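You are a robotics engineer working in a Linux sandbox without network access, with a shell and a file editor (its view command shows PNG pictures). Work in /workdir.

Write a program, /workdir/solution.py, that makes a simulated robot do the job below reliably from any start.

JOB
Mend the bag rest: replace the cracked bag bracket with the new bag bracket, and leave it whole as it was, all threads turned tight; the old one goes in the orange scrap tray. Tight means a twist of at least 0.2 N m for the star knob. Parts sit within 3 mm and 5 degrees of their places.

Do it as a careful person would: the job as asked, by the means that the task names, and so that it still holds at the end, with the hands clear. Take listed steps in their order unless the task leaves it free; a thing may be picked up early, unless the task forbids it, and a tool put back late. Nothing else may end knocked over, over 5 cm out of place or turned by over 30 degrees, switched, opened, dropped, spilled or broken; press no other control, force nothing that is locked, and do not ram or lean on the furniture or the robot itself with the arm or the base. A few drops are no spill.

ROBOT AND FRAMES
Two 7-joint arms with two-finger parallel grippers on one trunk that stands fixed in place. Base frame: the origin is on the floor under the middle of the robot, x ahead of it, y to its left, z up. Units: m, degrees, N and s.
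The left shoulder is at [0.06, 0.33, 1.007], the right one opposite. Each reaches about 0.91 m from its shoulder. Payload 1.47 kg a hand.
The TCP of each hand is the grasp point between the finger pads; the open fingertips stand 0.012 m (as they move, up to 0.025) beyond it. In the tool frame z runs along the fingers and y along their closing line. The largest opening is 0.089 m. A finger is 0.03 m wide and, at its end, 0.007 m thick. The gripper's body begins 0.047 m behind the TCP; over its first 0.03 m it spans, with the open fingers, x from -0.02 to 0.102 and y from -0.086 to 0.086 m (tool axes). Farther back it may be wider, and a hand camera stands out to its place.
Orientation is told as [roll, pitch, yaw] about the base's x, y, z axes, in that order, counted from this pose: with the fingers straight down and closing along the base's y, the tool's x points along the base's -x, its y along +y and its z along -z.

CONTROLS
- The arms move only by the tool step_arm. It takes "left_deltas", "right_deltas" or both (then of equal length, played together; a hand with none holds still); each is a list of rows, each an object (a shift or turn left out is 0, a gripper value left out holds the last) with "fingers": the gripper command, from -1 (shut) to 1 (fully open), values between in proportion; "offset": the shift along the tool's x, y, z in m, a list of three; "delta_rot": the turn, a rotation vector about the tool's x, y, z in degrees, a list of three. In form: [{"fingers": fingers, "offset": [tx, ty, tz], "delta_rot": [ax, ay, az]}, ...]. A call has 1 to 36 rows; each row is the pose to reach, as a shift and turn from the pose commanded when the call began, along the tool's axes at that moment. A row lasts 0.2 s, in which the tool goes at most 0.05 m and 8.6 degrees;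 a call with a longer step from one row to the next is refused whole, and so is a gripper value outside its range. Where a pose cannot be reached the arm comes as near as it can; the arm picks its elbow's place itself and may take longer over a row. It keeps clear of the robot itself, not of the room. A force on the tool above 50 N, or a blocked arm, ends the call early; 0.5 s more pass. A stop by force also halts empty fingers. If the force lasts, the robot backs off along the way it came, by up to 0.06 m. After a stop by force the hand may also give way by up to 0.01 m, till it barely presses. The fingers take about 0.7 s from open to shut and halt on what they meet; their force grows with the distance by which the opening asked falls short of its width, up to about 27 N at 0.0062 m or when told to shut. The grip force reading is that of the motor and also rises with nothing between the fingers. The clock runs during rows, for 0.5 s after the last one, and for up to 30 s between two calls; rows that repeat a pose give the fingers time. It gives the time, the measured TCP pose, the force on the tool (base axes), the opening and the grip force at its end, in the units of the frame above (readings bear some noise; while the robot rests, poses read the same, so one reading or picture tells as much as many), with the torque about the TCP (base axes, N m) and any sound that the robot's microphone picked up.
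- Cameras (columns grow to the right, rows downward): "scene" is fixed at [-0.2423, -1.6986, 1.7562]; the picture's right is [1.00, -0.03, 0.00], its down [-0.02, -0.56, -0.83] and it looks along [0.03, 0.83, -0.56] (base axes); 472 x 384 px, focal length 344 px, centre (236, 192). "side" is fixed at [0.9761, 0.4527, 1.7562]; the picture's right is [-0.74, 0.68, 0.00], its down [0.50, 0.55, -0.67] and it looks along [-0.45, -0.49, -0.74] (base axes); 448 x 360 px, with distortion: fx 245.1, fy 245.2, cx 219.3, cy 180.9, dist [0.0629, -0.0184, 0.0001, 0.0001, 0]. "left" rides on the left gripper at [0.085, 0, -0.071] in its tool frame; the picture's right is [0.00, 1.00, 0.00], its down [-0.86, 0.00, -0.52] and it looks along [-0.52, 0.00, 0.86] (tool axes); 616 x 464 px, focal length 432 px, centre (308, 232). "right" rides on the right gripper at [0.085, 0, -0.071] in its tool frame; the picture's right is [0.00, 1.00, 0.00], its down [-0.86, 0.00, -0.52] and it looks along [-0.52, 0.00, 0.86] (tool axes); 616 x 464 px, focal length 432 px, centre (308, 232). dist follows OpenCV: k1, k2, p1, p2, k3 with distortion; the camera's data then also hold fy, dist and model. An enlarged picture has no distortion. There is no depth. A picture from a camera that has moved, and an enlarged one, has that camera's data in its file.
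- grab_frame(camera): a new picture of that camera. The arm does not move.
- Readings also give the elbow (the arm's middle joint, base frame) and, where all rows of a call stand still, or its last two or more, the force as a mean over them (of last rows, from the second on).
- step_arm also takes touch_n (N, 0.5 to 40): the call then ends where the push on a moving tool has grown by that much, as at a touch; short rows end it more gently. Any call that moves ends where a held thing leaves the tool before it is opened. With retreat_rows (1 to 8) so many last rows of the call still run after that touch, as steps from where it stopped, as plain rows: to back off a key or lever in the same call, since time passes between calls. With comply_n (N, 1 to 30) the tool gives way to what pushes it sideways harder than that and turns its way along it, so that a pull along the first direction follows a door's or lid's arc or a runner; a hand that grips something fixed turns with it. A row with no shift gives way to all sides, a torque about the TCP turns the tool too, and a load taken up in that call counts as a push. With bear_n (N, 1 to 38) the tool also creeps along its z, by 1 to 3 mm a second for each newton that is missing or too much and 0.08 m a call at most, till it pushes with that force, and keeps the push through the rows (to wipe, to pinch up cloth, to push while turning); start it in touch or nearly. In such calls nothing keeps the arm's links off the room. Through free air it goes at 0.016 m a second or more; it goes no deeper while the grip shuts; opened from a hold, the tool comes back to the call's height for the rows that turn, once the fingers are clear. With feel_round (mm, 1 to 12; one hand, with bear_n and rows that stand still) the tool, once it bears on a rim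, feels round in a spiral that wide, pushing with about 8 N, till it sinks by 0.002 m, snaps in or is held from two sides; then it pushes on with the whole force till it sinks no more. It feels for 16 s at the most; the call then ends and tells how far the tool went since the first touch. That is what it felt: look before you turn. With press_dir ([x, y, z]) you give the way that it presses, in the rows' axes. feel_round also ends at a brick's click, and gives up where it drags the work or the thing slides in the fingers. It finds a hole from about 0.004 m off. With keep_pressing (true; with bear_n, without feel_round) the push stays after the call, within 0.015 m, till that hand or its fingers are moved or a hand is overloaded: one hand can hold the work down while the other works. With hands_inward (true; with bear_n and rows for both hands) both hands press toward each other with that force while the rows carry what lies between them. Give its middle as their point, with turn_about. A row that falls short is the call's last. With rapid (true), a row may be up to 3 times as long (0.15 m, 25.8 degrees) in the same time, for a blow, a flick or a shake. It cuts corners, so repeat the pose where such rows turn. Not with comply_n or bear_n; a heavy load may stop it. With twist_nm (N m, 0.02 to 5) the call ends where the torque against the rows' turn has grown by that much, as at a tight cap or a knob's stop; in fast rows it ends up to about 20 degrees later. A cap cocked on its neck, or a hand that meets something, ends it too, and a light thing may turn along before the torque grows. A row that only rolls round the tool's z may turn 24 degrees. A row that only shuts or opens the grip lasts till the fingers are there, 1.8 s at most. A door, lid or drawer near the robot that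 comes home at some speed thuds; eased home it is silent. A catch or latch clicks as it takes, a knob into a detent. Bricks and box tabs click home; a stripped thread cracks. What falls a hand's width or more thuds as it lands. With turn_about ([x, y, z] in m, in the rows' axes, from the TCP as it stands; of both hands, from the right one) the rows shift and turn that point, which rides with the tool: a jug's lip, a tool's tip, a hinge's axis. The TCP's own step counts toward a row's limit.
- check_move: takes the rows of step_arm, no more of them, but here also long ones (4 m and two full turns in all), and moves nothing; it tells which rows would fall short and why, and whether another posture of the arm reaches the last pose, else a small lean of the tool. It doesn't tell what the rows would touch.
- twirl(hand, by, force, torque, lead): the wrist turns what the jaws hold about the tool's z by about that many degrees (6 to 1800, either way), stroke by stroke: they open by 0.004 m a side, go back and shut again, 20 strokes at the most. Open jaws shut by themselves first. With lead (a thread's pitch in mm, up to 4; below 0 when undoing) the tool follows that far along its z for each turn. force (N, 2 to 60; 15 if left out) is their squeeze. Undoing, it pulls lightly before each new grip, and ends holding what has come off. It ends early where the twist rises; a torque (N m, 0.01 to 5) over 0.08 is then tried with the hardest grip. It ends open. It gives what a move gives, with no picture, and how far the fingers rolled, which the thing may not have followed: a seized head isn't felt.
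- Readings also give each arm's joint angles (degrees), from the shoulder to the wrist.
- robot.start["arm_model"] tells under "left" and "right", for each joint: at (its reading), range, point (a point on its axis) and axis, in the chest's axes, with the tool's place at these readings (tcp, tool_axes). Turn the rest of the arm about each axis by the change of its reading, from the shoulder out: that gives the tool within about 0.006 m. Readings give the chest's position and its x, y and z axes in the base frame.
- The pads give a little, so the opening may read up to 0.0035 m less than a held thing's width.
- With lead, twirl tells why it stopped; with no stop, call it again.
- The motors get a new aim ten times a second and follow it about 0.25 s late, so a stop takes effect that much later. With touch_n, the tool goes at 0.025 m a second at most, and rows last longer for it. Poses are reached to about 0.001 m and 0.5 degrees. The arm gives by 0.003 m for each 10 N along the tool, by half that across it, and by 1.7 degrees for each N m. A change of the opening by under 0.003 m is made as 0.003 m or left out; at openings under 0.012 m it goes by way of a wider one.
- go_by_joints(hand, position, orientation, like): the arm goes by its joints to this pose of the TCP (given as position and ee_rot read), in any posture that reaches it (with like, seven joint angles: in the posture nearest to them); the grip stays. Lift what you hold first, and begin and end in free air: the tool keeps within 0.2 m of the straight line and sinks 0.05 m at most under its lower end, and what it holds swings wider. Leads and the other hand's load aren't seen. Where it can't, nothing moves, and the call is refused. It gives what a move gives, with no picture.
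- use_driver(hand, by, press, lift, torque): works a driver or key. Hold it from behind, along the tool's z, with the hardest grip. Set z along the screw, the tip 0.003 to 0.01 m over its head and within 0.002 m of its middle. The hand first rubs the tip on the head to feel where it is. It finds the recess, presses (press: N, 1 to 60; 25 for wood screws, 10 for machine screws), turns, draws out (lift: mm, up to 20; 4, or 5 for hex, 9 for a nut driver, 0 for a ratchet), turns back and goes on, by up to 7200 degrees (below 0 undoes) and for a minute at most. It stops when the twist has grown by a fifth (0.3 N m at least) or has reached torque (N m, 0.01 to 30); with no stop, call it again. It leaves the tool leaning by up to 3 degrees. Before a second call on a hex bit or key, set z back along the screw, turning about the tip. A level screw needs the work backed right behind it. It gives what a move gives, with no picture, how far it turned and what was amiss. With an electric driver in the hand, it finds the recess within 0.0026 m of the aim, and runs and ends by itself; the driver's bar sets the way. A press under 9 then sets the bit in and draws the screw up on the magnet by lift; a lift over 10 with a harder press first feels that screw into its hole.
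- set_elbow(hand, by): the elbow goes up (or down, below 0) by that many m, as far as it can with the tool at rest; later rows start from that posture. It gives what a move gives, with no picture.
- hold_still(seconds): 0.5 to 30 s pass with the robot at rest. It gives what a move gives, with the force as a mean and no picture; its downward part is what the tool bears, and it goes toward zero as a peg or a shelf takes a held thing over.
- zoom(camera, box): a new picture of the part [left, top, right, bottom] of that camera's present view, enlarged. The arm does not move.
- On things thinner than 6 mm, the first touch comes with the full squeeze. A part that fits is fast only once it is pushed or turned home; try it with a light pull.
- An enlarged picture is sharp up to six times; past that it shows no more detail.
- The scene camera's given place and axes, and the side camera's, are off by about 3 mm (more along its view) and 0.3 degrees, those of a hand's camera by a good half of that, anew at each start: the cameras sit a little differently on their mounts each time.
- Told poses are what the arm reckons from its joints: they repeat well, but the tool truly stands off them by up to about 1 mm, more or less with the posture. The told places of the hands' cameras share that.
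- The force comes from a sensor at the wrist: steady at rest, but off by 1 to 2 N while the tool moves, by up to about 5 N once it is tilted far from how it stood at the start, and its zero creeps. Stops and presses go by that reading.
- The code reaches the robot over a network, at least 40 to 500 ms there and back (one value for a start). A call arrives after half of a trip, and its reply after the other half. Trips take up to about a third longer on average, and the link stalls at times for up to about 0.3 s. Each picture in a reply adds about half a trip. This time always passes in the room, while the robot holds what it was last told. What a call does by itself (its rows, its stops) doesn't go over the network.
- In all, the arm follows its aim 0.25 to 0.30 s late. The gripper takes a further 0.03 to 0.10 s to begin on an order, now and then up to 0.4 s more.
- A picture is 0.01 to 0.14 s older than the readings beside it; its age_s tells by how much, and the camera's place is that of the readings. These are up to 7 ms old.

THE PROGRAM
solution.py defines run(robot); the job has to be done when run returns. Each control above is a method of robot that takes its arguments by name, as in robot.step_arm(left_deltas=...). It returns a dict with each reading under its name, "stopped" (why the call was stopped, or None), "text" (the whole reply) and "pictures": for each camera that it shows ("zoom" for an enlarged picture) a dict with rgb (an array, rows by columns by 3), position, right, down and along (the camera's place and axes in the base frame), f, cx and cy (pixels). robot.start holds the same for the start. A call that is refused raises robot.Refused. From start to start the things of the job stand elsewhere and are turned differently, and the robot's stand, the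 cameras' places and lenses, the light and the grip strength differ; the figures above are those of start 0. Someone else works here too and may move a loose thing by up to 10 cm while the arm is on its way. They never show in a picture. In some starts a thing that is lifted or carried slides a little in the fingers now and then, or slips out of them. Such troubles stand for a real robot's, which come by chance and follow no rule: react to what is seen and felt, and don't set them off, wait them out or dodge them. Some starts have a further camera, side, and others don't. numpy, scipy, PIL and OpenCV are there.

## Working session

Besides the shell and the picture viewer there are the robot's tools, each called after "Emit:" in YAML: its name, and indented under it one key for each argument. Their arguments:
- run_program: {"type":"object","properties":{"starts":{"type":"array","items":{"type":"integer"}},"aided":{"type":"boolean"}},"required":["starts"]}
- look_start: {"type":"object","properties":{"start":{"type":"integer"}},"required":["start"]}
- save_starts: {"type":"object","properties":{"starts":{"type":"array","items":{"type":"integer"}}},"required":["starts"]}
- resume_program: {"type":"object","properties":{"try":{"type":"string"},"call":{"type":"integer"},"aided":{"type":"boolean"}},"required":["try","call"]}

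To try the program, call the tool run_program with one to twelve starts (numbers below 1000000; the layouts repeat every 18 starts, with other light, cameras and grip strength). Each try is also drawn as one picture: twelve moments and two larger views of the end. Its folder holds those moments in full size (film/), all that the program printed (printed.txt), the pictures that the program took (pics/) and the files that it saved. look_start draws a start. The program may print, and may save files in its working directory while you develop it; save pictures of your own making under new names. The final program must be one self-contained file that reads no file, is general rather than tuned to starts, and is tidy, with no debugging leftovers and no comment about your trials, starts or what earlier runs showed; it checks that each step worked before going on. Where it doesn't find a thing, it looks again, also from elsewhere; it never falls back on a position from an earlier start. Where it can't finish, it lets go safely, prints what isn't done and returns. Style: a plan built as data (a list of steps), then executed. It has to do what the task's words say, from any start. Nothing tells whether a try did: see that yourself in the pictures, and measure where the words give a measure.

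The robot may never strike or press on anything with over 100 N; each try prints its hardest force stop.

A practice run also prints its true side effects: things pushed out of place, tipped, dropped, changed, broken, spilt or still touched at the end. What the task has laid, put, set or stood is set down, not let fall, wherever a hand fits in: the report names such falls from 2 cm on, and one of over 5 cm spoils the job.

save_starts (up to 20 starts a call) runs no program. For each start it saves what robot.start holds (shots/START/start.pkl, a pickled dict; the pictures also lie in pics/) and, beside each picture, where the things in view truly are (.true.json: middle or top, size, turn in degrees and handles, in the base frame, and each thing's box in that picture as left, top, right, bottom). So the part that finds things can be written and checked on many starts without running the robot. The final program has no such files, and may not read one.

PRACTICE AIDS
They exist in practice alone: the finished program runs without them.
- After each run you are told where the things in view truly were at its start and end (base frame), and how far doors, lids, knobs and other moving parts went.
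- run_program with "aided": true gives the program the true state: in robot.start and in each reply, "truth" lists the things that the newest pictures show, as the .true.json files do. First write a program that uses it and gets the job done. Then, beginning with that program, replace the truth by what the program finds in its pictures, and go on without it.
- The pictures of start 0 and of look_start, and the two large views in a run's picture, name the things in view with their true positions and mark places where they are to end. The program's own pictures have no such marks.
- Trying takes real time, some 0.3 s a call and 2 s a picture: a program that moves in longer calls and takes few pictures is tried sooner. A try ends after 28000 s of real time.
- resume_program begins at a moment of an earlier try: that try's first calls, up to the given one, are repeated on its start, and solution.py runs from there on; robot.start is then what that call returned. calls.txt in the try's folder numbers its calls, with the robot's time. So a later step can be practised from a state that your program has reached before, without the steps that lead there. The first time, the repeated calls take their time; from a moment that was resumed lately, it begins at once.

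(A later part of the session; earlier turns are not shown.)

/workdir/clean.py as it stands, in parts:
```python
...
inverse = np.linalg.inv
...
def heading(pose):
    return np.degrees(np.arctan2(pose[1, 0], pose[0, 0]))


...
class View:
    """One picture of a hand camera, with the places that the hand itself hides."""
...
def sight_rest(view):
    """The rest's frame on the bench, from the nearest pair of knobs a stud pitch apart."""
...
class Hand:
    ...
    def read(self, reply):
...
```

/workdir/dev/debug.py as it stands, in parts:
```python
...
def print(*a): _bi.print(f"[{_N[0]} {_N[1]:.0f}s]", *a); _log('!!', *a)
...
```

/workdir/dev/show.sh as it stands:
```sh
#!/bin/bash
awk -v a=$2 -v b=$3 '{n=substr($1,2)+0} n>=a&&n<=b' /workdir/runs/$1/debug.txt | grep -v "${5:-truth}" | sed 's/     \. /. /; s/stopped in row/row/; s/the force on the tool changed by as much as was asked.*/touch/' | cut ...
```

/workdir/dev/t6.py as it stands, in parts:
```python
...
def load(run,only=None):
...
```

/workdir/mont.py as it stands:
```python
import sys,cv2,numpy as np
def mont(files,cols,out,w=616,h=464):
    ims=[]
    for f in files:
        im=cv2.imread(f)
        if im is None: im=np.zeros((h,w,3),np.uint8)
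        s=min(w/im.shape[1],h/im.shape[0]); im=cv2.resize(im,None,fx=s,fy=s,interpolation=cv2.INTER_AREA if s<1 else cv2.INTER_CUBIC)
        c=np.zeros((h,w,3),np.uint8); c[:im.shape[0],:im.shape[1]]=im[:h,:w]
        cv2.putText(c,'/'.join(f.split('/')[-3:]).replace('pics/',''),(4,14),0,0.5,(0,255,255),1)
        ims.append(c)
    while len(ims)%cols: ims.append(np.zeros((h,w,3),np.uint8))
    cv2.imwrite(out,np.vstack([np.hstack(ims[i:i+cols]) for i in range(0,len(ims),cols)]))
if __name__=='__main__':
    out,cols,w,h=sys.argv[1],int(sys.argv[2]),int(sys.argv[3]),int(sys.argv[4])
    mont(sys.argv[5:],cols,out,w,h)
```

Emit:
run_program:
  starts: [130,131,132,133,134,135,136,137,138,139]
  aided: true

```text
start 130: the program ran to its end; ended at 856 s after 353 calls; force stops 0; side effects: none; picture: runs/031_start130/film.png
truly, at the start (base frame, m): new bag bracket middle [0.577, -0.07, 0.765], turned 100.0 degrees; clamp plate middle [0.68, -0.075, 0.802], turned -90.0 degrees; star knob middle [0.68, -0.041, 0.815], turned -90.0 degrees; star knob middle [0.68, -0.109, 0.815], turned -90.0 degrees; cracked bag bracket middle [0.68, -0.075, 0.807], turned -90.0 degrees; scrap top [0.662, 0.114, 0.744], turned 5.0 degrees; green plug middle [0.547, -0.454, 0.746], turned 0.0 degrees; orange scrap tray middle [0.662, 0.114, 0.755], turned 5.0 degrees; green grinding wheel middle [0.65, 0.285, 0.78], turned -90.0 degrees
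truly, at the end (base frame, m): new bag bracket middle [0.68, -0.075, 0.807], turned 90.0 degrees; clamp plate middle [0.68, -0.075, 0.802], turned -90.0 degrees; star knob middle [0.68, -0.041, 0.815], turned -97.0 degrees; star knob middle [0.68, -0.109, 0.815], turned 175.0 degrees; cracked bag bracket middle [0.655, 0.096, 0.762], turned -175.0 degrees; scrap top [0.662, 0.114, 0.744], turned 5.0 degrees; reducing bush middle [0.57, 0.375, 0.749], turned -90.0 degrees; green plug middle [0.547, -0.454, 0.746], turned 0.0 degrees; paper blotter middle [0.585, 0.46, 0.758], turned -90.0 degrees; green grinding wheel middle [0.65, 0.285, 0.78], turned -90.0 degrees; yellow plug middle [0.596, -0.46, 0.746], turned 180.0 degrees; brass hand nut middle [0.645, 0.388, 0.748], turned -90.0 degrees; blotter rest middle [0.585, 0.505, 0.751], turned -90.0 degrees; round wooden prop middle [0.65, 0.285, 0.755], turned -90.0 degrees; red plug middle [0.635, -0.439, 0.746], turned 0.0 degrees; paper blotter middle [0.585, 0.55, 0.758], turned -90.0 degrees
[95 240s] Trouble (lift off the clamp plate): the clamp plate left the fingers
[113 287s] Trouble (lay the cracked bracket in the scrap tray): the cracked bracket left the fingers
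[180 436s] Trouble (put the clamp plate back): the clamp plate left the fingers
[197 480s] Trouble (put the clamp plate back): the fingers met something on their way round the clamp plate
[352 850s] Done: the new bracket is fitted, both knobs are tight and the cracked bracket is in the tray.
[353 856s] cpu 51 rss 323

start 131: the program ran to its end; ended at 717 s after 324 calls; force stops 0; side effects: none; picture: runs/031_start131/film.png
truly, at the start (base frame, m): new bag bracket middle [0.621, -0.288, 0.765], turned -35.0 degrees; clamp plate middle [0.68, -0.075, 0.802], turned -90.0 degrees; star knob middle [0.68, -0.041, 0.815], turned -90.0 degrees; star knob middle [0.68, -0.109, 0.815], turned -90.0 degrees; cracked bag bracket middle [0.68, -0.075, 0.807], turned -90.0 degrees; scrap top [0.681, 0.121, 0.744], turned 5.0 degrees; green plug middle [0.547, -0.454, 0.746], turned 0.0 degrees; yellow plug middle [0.596, -0.46, 0.746], turned 180.0 degrees; red plug middle [0.635, -0.439, 0.746], turned 0.0 degrees; green grinding wheel middle [0.65, 0.285, 0.78], turned -90.0 degrees
truly, at the end (base frame, m): new bag bracket middle [0.68, -0.075, 0.807], turned -90.0 degrees; clamp plate middle [0.681, -0.075, 0.802], turned -90.0 degrees; star knob middle [0.68, -0.041, 0.815], turned -124.0 degrees; star knob middle [0.68, -0.109, 0.815], turned -87.0 degrees; cracked bag bracket middle [0.681, 0.121, 0.769], turned -175.0 degrees; scrap top [0.681, 0.121, 0.744], turned 5.0 degrees; reducing bush middle [0.57, 0.375, 0.749], turned -90.0 degrees; green plug middle [0.547, -0.454, 0.746], turned 0.0 degrees; paper blotter middle [0.585, 0.46, 0.758], turned -90.0 degrees; green grinding wheel middle [0.65, 0.285, 0.78], turned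 -90.0 degrees; yellow plug middle [0.596, -0.46, 0.746], turned 180.0 degrees; brass hand nut middle [0.645, 0.388, 0.748], turned -90.0 degrees; blotter rest middle [0.585, 0.505, 0.751], turned -90.0 degrees; round wooden prop middle [0.65, 0.285, 0.755], turned -90.0 degrees; red plug middle [0.635, -0.439, 0.746], turned 0.0 degrees; paper blotter middle [0.585, 0.55, 0.758], turned -90.0 degrees
[97 238s] Trouble (lift off the clamp plate): the clamp plate left the fingers
[163 367s] Trouble (put the clamp plate back): the clamp plate left the fingers
[183 414s] Trouble (put the clamp plate back): the clamp plate left the fingers
[264 583s] Trouble (screw the second knob tight): the second knob left the fingers
[323 712s] Done: the new bracket is fitted, both knobs are tight and the cracked bracket is in the tray.
[324 717s] cpu 33 rss 317

start 132: the program ran to its end; ended at 841 s after 349 calls; force stops 0; side effects: none; picture: runs/031_start132/film.png
truly, at the start (base frame, m): new bag bracket middle [0.572, -0.061, 0.765], turned -110.0 degrees; clamp plate middle [0.68, -0.025, 0.802], turned -90.0 degrees; star knob middle [0.68, 0.009, 0.815], turned -90.0 degrees; star knob middle [0.68, -0.059, 0.815], turned -90.0 degrees; cracked bag bracket middle [0.68, -0.025, 0.807], turned -90.0 degrees; scrap top [0.666, 0.2, 0.744], turned 2.0 degrees; green grinding wheel middle [0.65, 0.335, 0.78], turned -90.0 degrees; orange scrap tray middle [0.666, 0.2, 0.755], turned 2.0 degrees; green plug middle [0.547, -0.404, 0.746], turned 0.0 degrees; round wooden prop middle [0.65, 0.335, 0.755], turned -90.0 degrees; reducing bush middle [0.57, 0.425, 0.749], turned -90.0 degrees; yellow plug middle [0.597, -0.41, 0.746], turned 180.0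 degrees; red plug middle [0.635, -0.389, 0.746], turned 0.0 degrees; blue plug middle [0.679, -0.384, 0.746], turned 0.0 degrees; brass hand nut middle [0.645, 0.438, 0.748], turned -90.0 degrees
truly, at the end (base frame, m): new bag bracket middle [0.68, -0.025, 0.807], turned 90.0 degrees; clamp plate middle [0.679, -0.026, 0.802], turned 90.0 degrees; star knob middle [0.68, 0.009, 0.815], turned 169.0 degrees; star knob middle [0.68, -0.059, 0.815], turned -94.0 degrees; cracked bag bracket middle [0.666, 0.201, 0.769], turned -178.0 degrees; scrap top [0.666, 0.2, 0.744], turned 2.0 degrees; green plug middle [0.547, -0.404, 0.746], turned 0.0 degrees; reducing bush middle [0.57, 0.425, 0.749], turned -90.0 degrees; green grinding wheel middle [0.65, 0.335, 0.78], turned -90.0 degrees; yellow plug middle [0.597, -0.41, 0.746], turned 180.0 degrees; paper blotter middle [0.585, 0.51, 0.758], turned -90.0 degrees; round wooden prop middle [0.65, 0.335, 0.755], turned -90.0 degrees; red plug middle [0.635, -0.389, 0.746], turned 0.0 degrees; brass hand nut middle [0.645, 0.438, 0.748], turned -90.0 degrees; blue plug middle [0.679, -0.384, 0.746], turned 0.0 degrees; blotter rest middle [0.585, 0.555, 0.751], turned -90.0 degrees
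[99 248s] Trouble (lift off the clamp plate): the clamp plate left the fingers
[154 369s] Trouble (fit the new bracket): the new bracket left the fingers
[170 416s] Trouble (fit the new bracket): the fingers met something on their way round the new bracket
[348 836s] Done: the new bracket is fitted, both knobs are tight and the cracked bracket is in the tray.
[349 841s] cpu 43 rss 316

start 133: the program ran to its end; ended at 368 s after 156 calls; force stops 0; side effects: none; picture: runs/031_start133/film.png
truly, at the start (base frame, m): new bag bracket middle [0.701, -0.28, 0.765], turned -12.0 degrees; clamp plate middle [0.68, -0.075, 0.802], turned -90.0 degrees; star knob middle [0.68, -0.041, 0.815], turned -90.0 degrees; star knob middle [0.68, -0.109, 0.815], turned -90.0 degrees; cracked bag bracket middle [0.68, -0.075, 0.807], turned -90.0 degrees; scrap top [0.674, 0.13, 0.744], turned -15.0 degrees; green grinding wheel middle [0.65, 0.285, 0.78], turned -90.0 degrees; orange scrap tray middle [0.674, 0.13, 0.755], turned -15.0 degrees; round wooden prop middle [0.65, 0.285, 0.755], turned -90.0 degrees; reducing bush middle [0.57, 0.375, 0.749], turned -90.0 degrees; brass hand nut middle [0.645, 0.388, 0.748], turned -90.0 degrees; green plug middle [0.547, -0.454, 0.746], turned 0.0 degrees; paper blotter middle [0.585, 0.46, 0.758], turned -90.0 degrees
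truly, at the end (base frame, m): new bag bracket middle [0.701, -0.28, 0.765], turned -12.0 degrees; clamp plate middle [0.68, -0.075, 0.802], turned -90.0 degrees; star knob middle [0.576, -0.145, 0.749], turned 26.0 degrees; star knob middle [0.582, -0.072, 0.749], turned -75.0 degrees; cracked bag bracket middle [0.68, -0.075, 0.807], turned -90.0 degrees; scrap top [0.674, 0.13, 0.744], turned -15.0 degrees; reducing bush middle [0.57, 0.375, 0.749], turned -90.0 degrees; green plug middle [0.547, -0.454, 0.746], turned 0.0 degrees; paper blotter middle [0.585, 0.46, 0.758], turned -90.0 degrees; green grinding wheel middle [0.65, 0.285, 0.78], turned -90.0 degrees; yellow plug middle [0.596, -0.46, 0.746], turned 180.0 degrees; brass hand nut middle [0.645, 0.388, 0.748], turned -90.0 degrees; blotter rest middle [0.585, 0.505, 0.751], turned -90.0 degrees; round wooden prop middle [0.65, 0.285, 0.755], turned -90.0 degrees; red plug middle [0.635, -0.439, 0.746], turned 0.0 degrees; paper blotter middle [0.585, 0.55, 0.758], turned -90.0 degrees
[82 216s] Trouble (unscrew the second knob): the second knob left the fingers
[133 330s] Trouble (unscrew the second knob): the right hand did not arrive (out of reach)
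[138 338s] Trouble (unscrew the second knob): the right hand did not arrive (out of reach)
[143 346s] Trouble (unscrew the second knob): the right hand did not arrive (out of reach)
[148 354s] Trouble (unscrew the second knob): the right hand did not arrive (out of reach)
[153 362s] Trouble (unscrew the second knob): the right hand did not arrive (out of reach)
[155 364s] Not done: unscrew the second knob; lift off the clamp plate; lay the cracked bracket in the scrap tray; fit the new bracket; put the clamp plate back; screw the first knob tight; screw the second knob tight
[156 368s] cpu 11 rss 263

start 134: the program ran to its end; ended at 670 s after 294 calls; force stops 0; side effects: none; picture: runs/031_start134/film.png
truly, at the start (base frame, m): new bag bracket middle [0.654, -0.329, 0.765], turned -17.0 degrees; clamp plate middle [0.68, -0.125, 0.802], turned -90.0 degrees; star knob middle [0.68, -0.091, 0.815], turned -90.0 degrees; star knob middle [0.68, -0.159, 0.815], turned -90.0 degrees; cracked bag bracket middle [0.68, -0.125, 0.807], turned -90.0 degrees; scrap top [0.708, 0.092, 0.744], turned -8.0 degrees; green grinding wheel middle [0.65, 0.235, 0.78], turned -90.0 degrees; green plug middle [0.547, -0.504, 0.746], turned 0.0 degrees; reducing bush middle [0.57, 0.325, 0.749], turned -90.0 degrees; round wooden prop middle [0.65, 0.235, 0.755], turned -90.0 degrees
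truly, at the end (base frame, m): new bag bracket middle [0.68, -0.125, 0.807], turned 90.0 degrees; clamp plate middle [0.68, -0.125, 0.802], turned -90.0 degrees; cracked bag bracket middle [0.711, 0.091, 0.769], turned 172.0 degrees; scrap top [0.708, 0.092, 0.744], turned -8.0 degrees; reducing bush middle [0.57, 0.325, 0.749], turned -90.0 degrees; paper blotter middle [0.585, 0.41, 0.758], turned -90.0 degrees; blotter rest middle [0.585, 0.455, 0.751], turned -90.0 degrees; green plug middle [0.547, -0.504, 0.746], turned 0.0 degrees; paper blotter middle [0.585, 0.5, 0.758], turned -90.0 degrees; green grinding wheel middle [0.65, 0.235, 0.78], turned -90.0 degrees; brass hand nut middle [0.645, 0.338, 0.748], turned -90.0 degrees; yellow plug middle [0.596, -0.51, 0.746], turned 180.0 degrees; round wooden prop middle [0.65, 0.235, 0.755], turned -90.0 degrees; wheel flange middle [0.635, 0.575, 0.747], turned -90.0 degrees
[46 108s] Trouble (unscrew the first knob): the first knob left the fingers
[139 340s] Trouble (lift off the clamp plate): the clamp plate left the fingers
[293 666s] Done: the new bracket is fitted, both knobs are tight and the cracked bracket is in the tray.
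[294 670s] cpu 21 rss 307

start 135: the program ran to its end; ended at 136 s after 77 calls; force stops 0; side effects: none; picture: runs/031_start135/film.png
truly, at the start (base frame, m): new bag bracket middle [0.624, -0.158, 0.765], turned -99.0 degrees; clamp plate middle [0.73, -0.125, 0.802], turned -90.0 degrees; star knob middle [0.73, -0.091, 0.815], turned -90.0 degrees; star knob middle [0.73, -0.159, 0.815], turned -90.0 degrees; cracked bag bracket middle [0.73, -0.125, 0.807], turned -90.0 degrees; scrap top [0.704, 0.092, 0.744], turned -6.0 degrees; green grinding wheel middle [0.7, 0.235, 0.78], turned -90.0 degrees; reducing bush middle [0.62, 0.325, 0.749], turned -90.0 degrees; round wooden prop middle [0.7, 0.235, 0.755], turned -90.0 degrees; orange scrap tray middle [0.704, 0.092, 0.755], turned -6.0 degrees; paper blotter middle [0.635, 0.41, 0.758], turned -90.0 degrees; brass hand nut middle [0.695, 0.338, 0.748], turned -90.0 degrees
truly, at the end (base frame, m): new bag bracket middle [0.624, -0.158, 0.765], turned -99.0 degrees; clamp plate middle [0.73, -0.125, 0.802], turned -90.0 degrees; star knob middle [0.73, -0.091, 0.815], turned -90.0 degrees; star knob middle [0.73, -0.159, 0.815], turned -90.0 degrees; cracked bag bracket middle [0.73, -0.125, 0.807], turned -90.0 degrees; scrap top [0.704, 0.092, 0.744], turned -6.0 degrees; reducing bush middle [0.62, 0.325, 0.749], turned -90.0 degrees; paper blotter middle [0.635, 0.41, 0.758], turned -90.0 degrees; green plug middle [0.597, -0.504, 0.746], turned 0.0 degrees; blotter rest middle [0.635, 0.455, 0.751], turned -90.0 degrees; green grinding wheel middle [0.7, 0.235, 0.78], turned -90.0 degrees; brass hand nut middle [0.695, 0.338, 0.748], turned -90.0 degrees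; yellow plug middle [0.646, -0.511, 0.746], turned 180.0 degrees; round wooden prop middle [0.7, 0.235, 0.755], turned -90.0 degrees; red plug middle [0.685, -0.489, 0.746], turned 0.0 degrees
[17 29s] Trouble (measure the rest): the right camera does not show the knobs
[29 49s] Trouble (measure the rest): the right camera does not show the knobs
[40 68s] Trouble (measure the rest): the right camera does not show the knobs
[51 86s] Trouble (measure the rest): the right camera does not show the knobs
[62 104s] Trouble (measure the rest): the right camera does not show the knobs
[73 123s] Trouble (measure the rest): the right camera does not show the knobs
[75 126s] Not done: measure the rest; unscrew the first knob; unscrew the second knob; lift off the clamp plate; lay the cracked bracket in the scrap tray; fit the new bracket; put the clamp plate back; screw the first knob tight; screw the second knob tight
[77 136s] cpu 7 rss 186

start 136: the program ran to its end; ended at 752 s after 310 calls; force stops 0; side effects: none; picture: runs/031_start136/film.png
truly, at the start (base frame, m): new bag bracket middle [0.665, -0.306, 0.765], turned 10.0 degrees; clamp plate middle [0.68, -0.075, 0.802], turned -90.0 degrees; star knob middle [0.68, -0.041, 0.815], turned -90.0 degrees; star knob middle [0.68, -0.109, 0.815], turned -90.0 degrees; cracked bag bracket middle [0.68, -0.075, 0.807], turned -90.0 degrees; scrap top [0.713, 0.123, 0.744], turned -6.0 degrees; green plug middle [0.547, -0.454, 0.746], turned 0.0 degrees; yellow plug middle [0.596, -0.46, 0.746], turned 180.0 degrees; red plug middle [0.635, -0.439, 0.746], turned 0.0 degrees
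truly, at the end (base frame, m): new bag bracket middle [0.681, -0.075, 0.807], turned 90.0 degrees; clamp plate middle [0.68, -0.076, 0.802], turned -89.0 degrees; cracked bag bracket middle [0.717, 0.122, 0.769], turned -6.0 degrees; scrap top [0.713, 0.123, 0.744], turned -6.0 degrees; reducing bush middle [0.57, 0.375, 0.749], turned -90.0 degrees; green plug middle [0.547, -0.454, 0.746], turned 0.0 degrees; paper blotter middle [0.585, 0.46, 0.758], turned -90.0 degrees; green grinding wheel middle [0.65, 0.285, 0.78], turned -90.0 degrees; brass hand nut middle [0.645, 0.388, 0.748], turned -90.0 degrees; blotter rest middle [0.585, 0.505, 0.751], turned -90.0 degrees; round wooden prop middle [0.65, 0.285, 0.755], turned -90.0 degrees; red plug middle [0.635, -0.439, 0.746], turned 0.0 degrees; blue plug middle [0.679, -0.434, 0.746], turned 0.0 degrees
[113 285s] Trouble (lay the cracked bracket in the scrap tray): the cracked bracket left the fingers
[160 400s] Trouble (fit the new bracket): the new bracket left the fingers
[309 747s] Done: the new bracket is fitted, both knobs are tight and the cracked bracket is in the tray.
[310 752s] cpu 32 rss 326

start 137: the program ran to its end; ended at 787 s after 318 calls; force stops 0; side effects: none; picture: runs/031_start137/film.png
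truly, at the start (base frame, m): new bag bracket middle [0.646, -0.316, 0.765], turned 141.0 degrees; clamp plate middle [0.68, -0.075, 0.802], turned -90.0 degrees; star knob middle [0.68, -0.041, 0.815], turned -90.0 degrees; star knob middle [0.68, -0.109, 0.815], turned -90.0 degrees; cracked bag bracket middle [0.68, -0.075, 0.807], turned -90.0 degrees; scrap top [0.728, 0.161, 0.744], turned -2.0 degrees; green grinding wheel middle [0.65, 0.285, 0.78], turned -90.0 degrees; round wooden prop middle [0.65, 0.285, 0.755], turned -90.0 degrees; orange scrap tray middle [0.728, 0.161, 0.755], turned -2.0 degrees; reducing bush middle [0.57, 0.375, 0.749], turned -90.0 degrees; green plug middle [0.547, -0.454, 0.746], turned 0.0 degrees; yellow plug middle [0.596, -0.46, 0.746], turned 180.0 degrees; brass hand nut middle [0.645, 0.388, 0.748], turned -90.0 degrees; red plug middle [0.635, -0.439, 0.746], turned 0.0 degrees
truly, at the end (base frame, m): new bag bracket middle [0.681, -0.075, 0.807], turned 90.0 degrees; clamp plate middle [0.68, -0.075, 0.802], turned -90.0 degrees; star knob middle [0.68, -0.041, 0.815], turned -130.0 degrees; star knob middle [0.68, -0.109, 0.815], turned -89.0 degrees; cracked bag bracket middle [0.729, 0.161, 0.769], turned -2.0 degrees; scrap top [0.728, 0.161, 0.744], turned -2.0 degrees; reducing bush middle [0.57, 0.375, 0.749], turned -90.0 degrees; green plug middle [0.547, -0.454, 0.746], turned 0.0 degrees; paper blotter middle [0.585, 0.46, 0.758], turned -90.0 degrees; green grinding wheel middle [0.65, 0.285, 0.78], turned -90.0 degrees; yellow plug middle [0.596, -0.46, 0.746], turned 180.0 degrees; brass hand nut middle [0.645, 0.388, 0.748], turned -90.0 degrees; blotter rest middle [0.585, 0.505, 0.751], turned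 -90.0 degrees; round wooden prop middle [0.65, 0.285, 0.755], turned -90.0 degrees; red plug middle [0.635, -0.439, 0.746], turned 0.0 degrees; paper blotter middle [0.585, 0.55, 0.758], turned -90.0 degrees
[114 292s] Trouble (lay the cracked bracket in the scrap tray): the cracked bracket left the fingers
[157 409s] Trouble (fit the new bracket): the new bracket left the fingers
[193 496s] Trouble (put the clamp plate back): the clamp plate left the fingers
[317 782s] Done: the new bracket is fitted, both knobs are tight and the cracked bracket is in the tray.
[318 787s] cpu 39 rss 333

start 138: the program ran to its end; ended at 685 s after 280 calls; force stops 0; side effects: bb old was dropped, not set down; picture: runs/031_start138/film.png
truly, at the start (base frame, m): new bag bracket middle [0.575, -0.097, 0.765], turned -74.0 degrees; clamp plate middle [0.68, -0.025, 0.802], turned -90.0 degrees; star knob middle [0.68, 0.009, 0.815], turned -90.0 degrees; star knob middle [0.68, -0.059, 0.815], turned -90.0 degrees; cracked bag bracket middle [0.68, -0.025, 0.807], turned -90.0 degrees; scrap top [0.669, 0.162, 0.744], turned -8.0 degrees; green grinding wheel middle [0.65, 0.335, 0.78], turned -90.0 degrees; orange scrap tray middle [0.669, 0.162, 0.755], turned -8.0 degrees; round wooden prop middle [0.65, 0.335, 0.755], turned -90.0 degrees; reducing bush middle [0.57, 0.425, 0.749], turned -90.0 degrees; green plug middle [0.547, -0.404, 0.746], turned 0.0 degrees; yellow plug middle [0.597, -0.41, 0.746], turned 180.0 degrees; red plug middle [0.635, -0.389, 0.746], turned 0.0 degrees; brass hand nut middle [0.645, 0.438, 0.748], turned -90.0 degrees; blue plug middle [0.679, -0.384, 0.746], turned 0.0 degrees; paper blotter middle [0.585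, 0.51, 0.758], turned -90.0 degrees
truly, at the end (base frame, m): new bag bracket middle [0.575, -0.097, 0.765], turned -74.0 degrees; clamp plate middle [0.633, -0.253, 0.744], turned 180.0 degrees; star knob middle [0.731, -0.216, 0.749], turned 16.0 degrees; star knob middle [0.582, 0.066, 0.749], turned -75.0 degrees; cracked bag bracket middle [0.718, 0.086, 0.758], turned -1.0 degrees; scrap top [0.675, 0.179, 0.744], turned -2.0 degrees; green plug middle [0.547, -0.404, 0.746], turned 0.0 degrees; reducing bush middle [0.57, 0.425, 0.749], turned -90.0 degrees; green grinding wheel middle [0.65, 0.335, 0.78], turned -90.0 degrees; yellow plug middle [0.597, -0.41, 0.746], turned 180.0 degrees; paper blotter middle [0.585, 0.51, 0.758], turned -90.0 degrees; round wooden prop middle [0.65, 0.335, 0.755], turned -90.0 degrees; red plug middle [0.635, -0.389, 0.746], turned 0.0 degrees; brass hand nut middle [0.645, 0.438, 0.748], turned -90.0 degrees; blotter rest middle [0.585, 0.555, 0.751], turned -90.0 degrees; paper blotter middle [0.585, 0.6, 0.758], turned -90.0 degrees
[81 214s] Trouble (unscrew the second knob): the second knob left the fingers
[101 257s] Trouble (unscrew the second knob): the second knob left the fingers
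[160 387s] Trouble (lay the cracked bracket in the scrap tray): the cracked bracket left the fingers
[189 454s] Trouble (lay the cracked bracket in the scrap tray): the tray is not where it was
[214 502s] Trouble (lay the cracked bracket in the scrap tray): the cracked bracket left the fingers
[230 545s] Trouble (lay the cracked bracket in the scrap tray): the fingers met something on their way round the cracked bracket
[246 588s] Trouble (lay the cracked bracket in the scrap tray): the fingers met something on their way round the cracked bracket
[275 674s] Trouble (lay the cracked bracket in the scrap tray): the fingers met something on their way round the cracked bracket
[279 679s] Not done: lay the cracked bracket in the scrap tray; fit the new bracket; put the clamp plate back; screw the first knob tight; screw the second knob tight
[280 685s] cpu 50 rss 302

start 139: the program ran to its end; ended at 1180 s after 474 calls; force stops 0; side effects: none; picture: runs/031_start139/film.png
truly, at the start (base frame, m): new bag bracket middle [0.655, -0.249, 0.765], turned -170.0 degrees; clamp plate middle [0.68, -0.075, 0.802], turned -90.0 degrees; star knob middle [0.68, -0.041, 0.815], turned -90.0 degrees; star knob middle [0.68, -0.109, 0.815], turned -90.0 degrees; cracked bag bracket middle [0.68, -0.075, 0.807], turned -90.0 degrees; scrap top [0.66, 0.146, 0.744], turned 4.0 degrees; green plug middle [0.547, -0.454, 0.746], turned 0.0 degrees; yellow plug middle [0.596, -0.46, 0.746], turned 180.0 degrees; red plug middle [0.635, -0.439, 0.746], turned 0.0 degrees
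truly, at the end (base frame, m): new bag bracket middle [0.655, -0.249, 0.765], turned -170.0 degrees; clamp plate middle [0.68, -0.075, 0.802], turned -90.0 degrees; cracked bag bracket middle [0.68, -0.075, 0.807], turned -90.0 degrees; reducing bush middle [0.57, 0.375, 0.749], turned -90.0 degrees; green plug middle [0.547, -0.454, 0.746], turned 0.0 degrees; paper blotter middle [0.585, 0.46, 0.758], turned -90.0 degrees; green grinding wheel middle [0.65, 0.285, 0.78], turned -90.0 degrees; yellow plug middle [0.596, -0.46, 0.746], turned 180.0 degrees; brass hand nut middle [0.645, 0.388, 0.748], turned -90.0 degrees; blotter rest middle [0.585, 0.505, 0.751], turned -90.0 degrees; round wooden prop middle [0.65, 0.285, 0.755], turned -90.0 degrees; red plug middle [0.635, -0.439, 0.746], turned 0.0 degrees; blue plug middle [0.679, -0.434, 0.746], turned 0.0 degrees; orange scrap tray middle [0.66, 0.146, 0.755], turned 4.0 degrees
[56 139s] Trouble (unscrew the first knob): the first knob left the fingers
[162 401s] Trouble (unscrew the first knob): the first knob is not to be seen
[189 470s] Trouble (unscrew the first knob): the fingers met something on their way round the first knob
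[283 703s] Trouble (unscrew the first knob): the first knob is not to be seen
[377 938s] Trouble (unscrew the first knob): the first knob is not to be seen
[471 1174s] Trouble (unscrew the first knob): the first knob is not to be seen
[473 1177s] Not done: unscrew the first knob; unscrew the second knob; lift off the clamp plate; lay the cracked bracket in the scrap tray; fit the new bracket; put the clamp plate back; screw the first knob tight; screw the second knob tight
[474 1180s] cpu 56 rss 261
```

```bash
cd /workdir && dev/show.sh 031_start135 0 18 220 xxxx; p=runs/031_start135/pics; ls $p/*.png | head -12; python mont.py /tmp/m.png 3 500 376 $(ls $p/*.png | grep -v /000_ | head -6)
```

```text
[0 0s] == find the rest, the tray and the new bracket
[1 2s] . l step 6  [0.4198, 0.3498, 1.0495] [-0.1, 0.3, 33.1] F [0.1, 0.0, 0.4] Tz 0.0 w 0.0888 g 0 j 34,-27,-30,126,-13,79,-137  
[2 4s] . r step 5  [0.4191, -0.35, 1.0499] [0.3, 0.0, -33.1] F [0.1, -0.1, 0.1] Tz 0.01 w 0.0888 g 0 j 70,-46,-51,124,-34,90,-117  
[3 5s] . l set_ 0 {'hand': 'left', 'by': 0.3} [0.4196, 0.3503, 1.05] [0.0, 0.2, 33.1] F [-0.1, 0.0, -0.1] Tz 0.0 w 0.0888 g 0 j 25,-26,-23,126,-10,78,-141  left hand out of reach, approached as far as the arm can: row 1
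[4 8s] . l step 14  [0.5454, 0.1498, 1.11] [-0.1, 0.1, 0.1] F [-0.2, 0.0, 0.2] Tz 0.0 w 0.0888 g 0 j 36,9,-17,83,3,89,-162  
[5 8s]    truth new(0.624,-0.158,0.740 y-99 t0) plate(0.730,-0.125,0.798 y-90 t0) knob(0.730,-0.091,0.806 y-90 t0) knob(0.730,-0.159,0.806 y-90 t0) old(0.730,-0.125,0.782 y-90 t0) tray(0.704,0.092,0.740 y-6 t0)
[5 8s]    search 1 131340 0.8s ['(0.6363,-0.1769,0.7134 y81.2 t0.0) m0.61 s0.56', '(0.6356,-0.1766,0.7134 y80.1 t0.0) m0.60 s0.56', '(0.6459,-0.1107,0.7134 y82.0 t0.0) m0.38 s0.81']
[5 8s]    crack None
[5 8s]  < sight new bracket _ -> (0.6363,-0.1769,0.7134 y81.2 t0.0)
[5 8s]    search 1 1995 0.2s ['(0.7159,0.0849,0.7134 y-5.7 t0.0) m0.42 s1.00', '(0.7159,0.0849,0.7134 y174.3 t0.0) m0.42 s1.00', '(0.7161,0.0849,0.7134 y-5.7 t0.0) m0.42 s1.00']
[5 8s]  < sight scrap tray _ -> None
[6 11s] . r set_ 0 {'hand': 'right', 'by': 0.3} [0.4196, -0.35, 1.0501] [0.2, 0.0, -33.0] F [0.0, 0.1, -0.1] Tz 0.0 w 0.0888 g 0 j 35,-28,-31,126,-14,79,-137  right hand out of reach, approached as far as the arm can: ro
[7 14s] . r step 13  [0.5451, -0.19, 1.1101] [-0.1, 0.0, 0.1] F [0.0, 0.1, -0.1] Tz 0.0 w 0.0888 g 0 j 45,7,-31,86,4,88,-167  
[8 14s]    truth new(0.624,-0.158,0.740 y-99 t0) plate(0.730,-0.125,0.798 y-90 t0) knob(0.730,-0.091,0.806 y-90 t0) knob(0.730,-0.159,0.806 y-90 t0) old(0.730,-0.125,0.782 y-90 t0) tray(0.704,0.092,0.740 y-6 t0)
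[8 14s]    search 1 1976 0.2s ['(0.7106,0.1094,0.7134 y174.6 t0.0) m0.74 s0.63', '(0.7106,0.1094,0.7134 y-5.3 t0.0) m0.74 s0.63', '(0.7105,0.1094,0.7134 y174.6 t0.0) m0.74 s0.63']
[8 14s]  < sight scrap tray _ -> (0.7106,0.1094,0.7134 y174.6 t0.0)
[8 14s]  < map_bench -> None
[8 14s] == measure the rest
[9 19s] . l step 14  [0.4202, 0.3502, 1.0503] [0.1, -0.4, 33.2] F [0.0, 0.0, 0.1] Tz 0.0 w 0.0888 g 0 j 24,-25,-22,126,-10,78,-141  
[10 23s] . r step 17  [0.7393, -0.1517, 0.8615] [0.1, 0.1, -30.4] F [0.0, -0.1, 0.0] Tz 0.0 w 0.0888 g 0 j 26,60,-26,46,23,78,-143  
[11 23s]    truth new(0.624,-0.158,0.740 y-99 t0) plate(0.730,-0.125,0.798 y-90 t0) knob(0.730,-0.091,0.806 y-90 t0) knob(0.730,-0.159,0.806 y-90 t0) old(0.730,-0.125,0.782 y-90 t0) tray(0.704,0.092,0.740 y-6 t0)
[12 25s] . r step 4  [0.7392, -0.1519, 0.8612] [0.1, -0.1, -120.4] F [-0.1, 0.2, 0.1] Tz 0.0 w 0.0888 g 0 j 30,63,-39,46,34,80,-57  
[13 25s]    truth new(0.624,-0.158,0.740 y-99 t0) plate(0.730,-0.125,0.798 y-90 t0) knob(0.730,-0.091,0.806 y-90 t0) knob(0.730,-0.159,0.806 y-90 t0) old(0.730,-0.125,0.782 y-90 t0) tray(0.704,0.092,0.740 y-6 t0)
[14 27s] . r step 4  [0.7392, -0.1525, 0.8608] [0.0, 0.2, 149.3] F [0.1, 0.0, 0.0] Tz -0.01 w 0.0888 g 0 j 33,66,-49,46,44,82,31  
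[15 27s]    truth new(0.624,-0.158,0.740 y-99 t0) plate(0.730,-0.125,0.798 y-90 t0) knob(0.730,-0.091,0.806 y-90 t0) knob(0.730,-0.159,0.806 y-90 t0) old(0.730,-0.125,0.782 y-90 t0) tray(0.704,0.092,0.740 y-6 t0)
[16 29s] . r step 4  [0.739, -0.1529, 0.8614] [-0.1, 0.0, 59.5] F [0.2, -0.2, 0.3] Tz 0.01 w 0.0888 g 0 j 35,68,-58,45,52,85,119  
[17 29s]    truth new(0.624,-0.158,0.740 y-99 t0) plate(0.730,-0.125,0.798 y-90 t0) knob(0.730,-0.091,0.806 y-90 t0) knob(0.730,-0.159,0.806 y-90 t0) old(0.730,-0.125,0.782 y-90 t0) tray(0.704,0.092,0.740 y-6 t0)
[17 29s] !! Trouble (measure the rest): the right camera does not show the knobs
[17 29s] == let go safely
[18 30s] . r hold 0 {'seconds': 0.5} [0.739, -0.1524, 0.8614] [-0.1, 0.0, 59.7] F [0.0, 0.0, 0.1] Tz 0.0 w 0.0888 g 0 j 35,68,-58,45,52,85,119  
runs/031_start135/pics/000_left.png
runs/031_start135/pics/000_right.png
runs/031_start135/pics/000_scene.png
runs/031_start135/pics/000_side.png
runs/031_start135/pics/006_left.png
runs/031_start135/pics/010_right.png
runs/031_start135/pics/014_right.png
runs/031_start135/pics/016_right.png
runs/031_start135/pics/018_right.png
runs/031_start135/pics/021_right.png
runs/031_start135/pics/028_right.png
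runs/031_start135/pics/031_right.png
```

View /tmp/m.png

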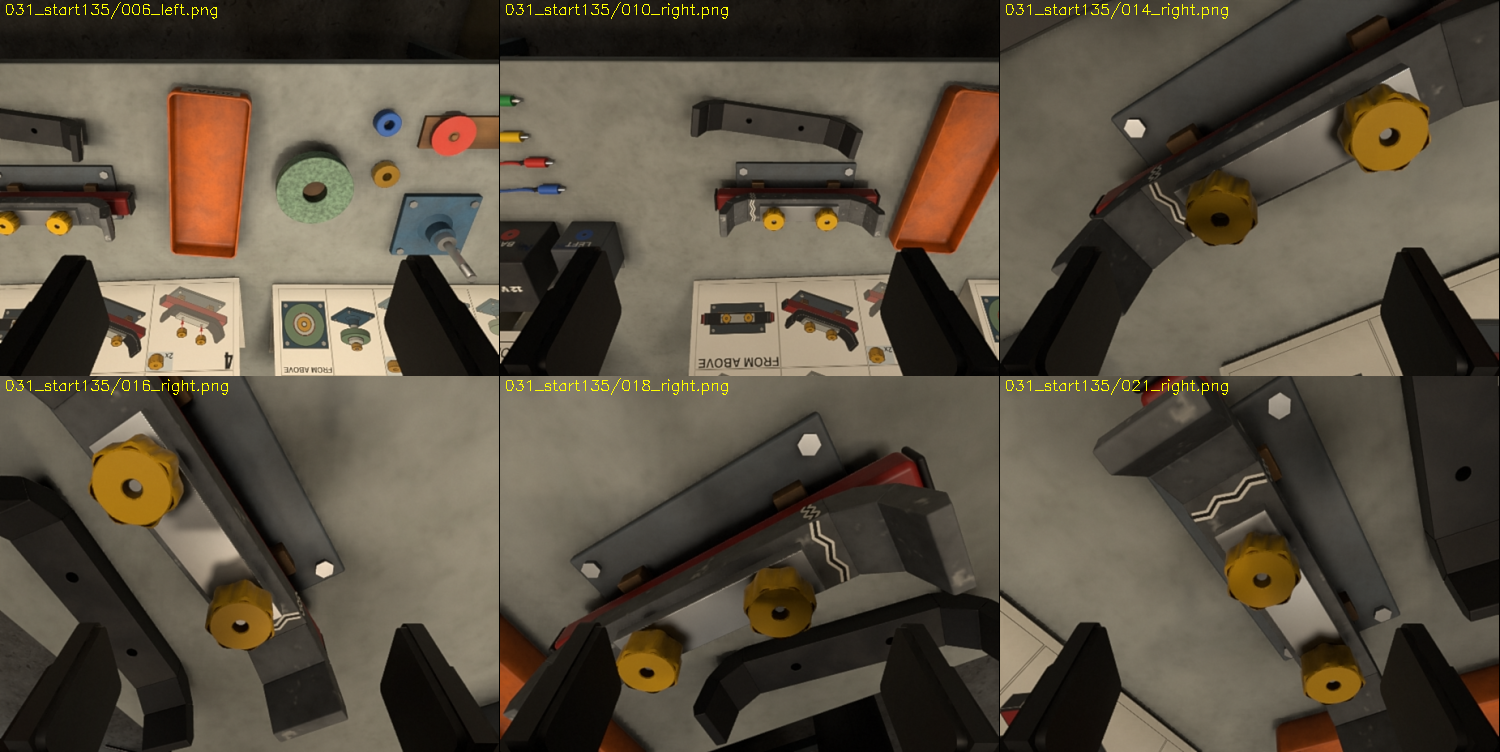

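```bash
cd /workdir && cat dev/t1.py | head -20; cat > dev/rest_eval.py <<'E'
import sys,time,json,glob,os
exec(open('clean.py').read())
from PIL import Image
M=np.eye(4); M[:3]=np.column_stack([(0,1,0),(-0.8572,0,-0.515),(-0.515,0,0.8572),(0.085,0,-0.071)])
def pic(f):
    d=json.load(open(f[:-3]+'json')); d['rgb']=np.array(Image.open(f).convert('RGB'))
    cam=np.eye(4); cam[:3]=np.column_stack([d[k] for k in ("right","down","along","position")])
    return View(d,cam@inverse(M),0.089,np.zeros(6))
if __name__=='__main__':
  for r in sorted(glob.glob('runs/0[23]*')):
    if int(r[5:8])<22: continue
    fs=sorted(f for f in glob.glob(r+'/pics/*.png') if '/000_' not in f)[:3]
    out=[]
    for f in fs:
        v=pic(f); p=sight_rest(v)
        out.append('      -      ' if p is None else f"{v.camera[2,3]:.2f} {1e3*(p[2,3]-0.74):4.0f} {heading(p):4.0f}")
    print(r[5:].ljust(13),' | '.join(out))
E
OMP_NUM_THREADS=1 python dev/rest_eval.py | paste - - 
```

```text
import sys,time,pickle,json,glob; sys.path.insert(0,'dev')
exec(open('src/a_head.py').read()+open('src/b_parts.py').read()+open('src/c_vision.py').read())
from cam import pics
MOUNT=np.eye(4); MOUNT[:3]=np.column_stack([(0,1,0),(-.8555,0,-.5178),(-.5178,0,.8555),(0.085,0,-0.071)])
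def view_of(p,w=0.089):
    T=np.eye(4); T[:3]=np.column_stack([p[k] for k in ("right","down","along","position")])
    return View(p,T@inverse(MOUNT),w,np.zeros(6))
def draw(v,fits,extra=None,g=0.6):
    im=(255*(v.raw/255.)**g).astype(np.uint8).copy()
    im[v.clear==0,2]=90
    if extra is not None: im[extra,1]=np.minimum(255,im[extra,1].astype(int)+60)
    for part,pose in fits:
        for a,b in v.project(placed(pose,part.edges.ends)):
            cv2.line(im,tuple((a*16).astype(int)),tuple((b*16).astype(int)),(255,0,255),1,cv2.LINE_AA,4)
        if part is KNOB:
            cv2.polylines(im,[cv2.convexHull((v.project(placed(pose,KNOB.hull))*16).astype(np.int32))],True,(0,255,255),1,cv2.LINE_AA,4)
    return im
def save(ims,cols,out='/tmp/m.png',s=1):
    ims=[cv2.resize(i,None,fx=s,fy=s,interpolation=cv2.INTER_AREA) for i in ims]
    while len(ims)%cols: ims.append(ims[0]*0)
022_start36   1.18   -0   90 | 1.18    3   90 | 0.96    1   90	022_start37   1.18    5   90 | 1.18    8   90 | 0.96    5   89
022_start40   1.18    3   90 | 1.18    3   90 | 0.96    0   89	022_start47   1.18    3   90 | 1.18    0   89 | 0.96    0   89
023_start36         -       |       -       | 1.03 -221   87	024_start40         -       |       -       |       -      
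025_start54   1.18   -1   90 | 1.18    1   90 | 0.96   -2   91	025_start55   1.18   -0   89 | 1.18    2   90 | 0.96   -0   89
025_start57   1.18   -1   90 | 1.18    5   90 | 0.96    2   89	025_start60   1.18    6   90 | 1.18   -3   90 | 0.97   -0   89
025_start62   1.18    0   90 | 1.18    4   90 | 0.96    4   89	025_start63   1.18    2   90 | 1.18    1   90 | 0.96    1   89
025_start67   1.18    0   89 | 1.18    3   90 | 0.96    1   90	025_start68   1.18    2   90 | 1.18    5   90 | 0.96    4   89
026_start22   1.18    1   90 | 1.18    2   89 | 0.96    1   89	026_start33   1.18    3   89 | 1.18   -1   90 | 0.96   -0   90
026_start37   1.18    1   89 | 1.18    7   90 | 0.96    5   89	026_start43   1.18   -2   90 | 1.18    3   90 | 0.96   -1   89
026_start47   1.18    3   90 | 1.18    4   90 | 0.96    1   89	026_start55   1.18    1   90 | 1.18   -0   90 | 0.96   -1   89
026_start70   1.18    1   90 | 1.18    2   90 | 0.96    1   89	026_start71   1.18    4   90 | 1.18    0   90 | 0.96    0   89
026_start72   1.18    1   89 | 1.18    1   90 | 0.96    5   90	026_start73   1.18   -2   89 | 1.18   -3   90 | 0.96   -1   89
027_start74   1.18    6   90 | 1.18    1   90 | 0.97   -1   89	027_start75   1.18    2   90 | 1.18    2   90 | 0.96    1   90
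027_start77   1.18   -1   89 | 1.18    2   90 | 0.96    1   90	027_start81   1.18    0   90 | 1.18    1   90 | 0.96    3   90
027_start82   1.18   -2   89 | 1.18    4   90 | 0.96    4   89	027_start84   1.18   -2   90 | 1.18   -3   90 | 0.96   -2   89
028_start74   1.18    5   90 | 1.18    2   90 | 0.96    0   90	028_start75   1.18    2   90 | 1.18    4   90 | 0.96    1   89
028_start77   1.18   -3   90 | 1.18    2   90 | 0.96    1   89	028_start81   1.18    0   90 | 1.18    3   90 | 0.96    1   89
028_start82   1.18   -2   90 | 1.18    2   91 | 0.96    3   89	028_start84   1.18   -2   90 | 1.18   -5   90 | 0.96   -2   90
029_start100  1.18    1   89 | 1.18    3   90 | 0.96   -1   89	029_start101  1.18    3   90 | 1.18   -0   90 | 0.96    0   90
029_start102  1.18    4   90 | 1.18   -1   90 | 0.96   -0   89	029_start103  1.18    5   90 | 1.18    1   90 | 0.96    1   89
029_start104  1.18   -2   89 | 1.18   -1   90 | 0.96    1   90	029_start105  1.18    1   90 | 1.18    2   90 | 0.96    2   90
029_start106  1.18    3   90 | 1.18    4   90 | 0.96    2   89	029_start107  1.18   -5   90 | 1.18    2   90 | 0.95    2   90
029_start108  1.18    1   90 | 1.18    1   90 | 0.96    0   90	029_start109  1.18    1   90 | 1.18    1   90 | 0.96    3   89
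029_start110  1.18   -0   90 | 1.18    5   90 | 0.96    3   89	029_start111  1.18   -2   90 | 1.18    6   90 | 0.96    3   89
030_start107  1.18    0   90 | 1.18    2   90 | 0.96    3   90	030_start110  1.18   -0   90 | 1.18    3   90 | 0.96    3   89
030_start120  1.18    6   90 | 1.18   -3   90 | 0.96   -1   90	030_start121  1.18    4   90 | 1.18    1   90 | 0.96    2   89
030_start122  1.18   -1   90 | 1.18    4   90 | 0.96    3   90	030_start123  1.18    2   90 | 1.18    5   90 | 0.96    0   90
030_start124  1.18    5   91 | 1.18    5   90 | 0.96    2   89	030_start125  1.18    6   90 | 1.18    2   90 | 0.96    2   90
030_start126  1.18    0   89 | 1.18    4   90 | 0.96    3   90	030_start127  1.18    2   90 | 1.18    3   90 | 0.96    0   89
031_start130  1.18    3   90 | 1.18    4   90 | 0.96    3   90	031_start131  1.18    5   89 | 1.18    1   90 | 0.96    1   90
031_start132  1.18    4   90 | 1.18    3   90 | 0.96    2   89	031_start133  1.18   -4   90 | 1.18   -1   90 | 0.96   -2   90
031_start134  1.18    2   90 | 1.18    5   90 | 0.96    2   89	031_start135  1.18  -27   90 | 1.18    1   90 | 0.93   -1   89
031_start136  1.18   -2   90 | 1.18    5   90 | 0.96    2   90	031_start137  1.18   -3   90 | 1.18   -0   90 | 0.96   -2   89
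031_start138  1.18   -5   90 | 1.18    7   90 | 0.95    4   90	031_start139  1.18    3   91 | 1.18   -3   90 | 0.96   -2   90
```

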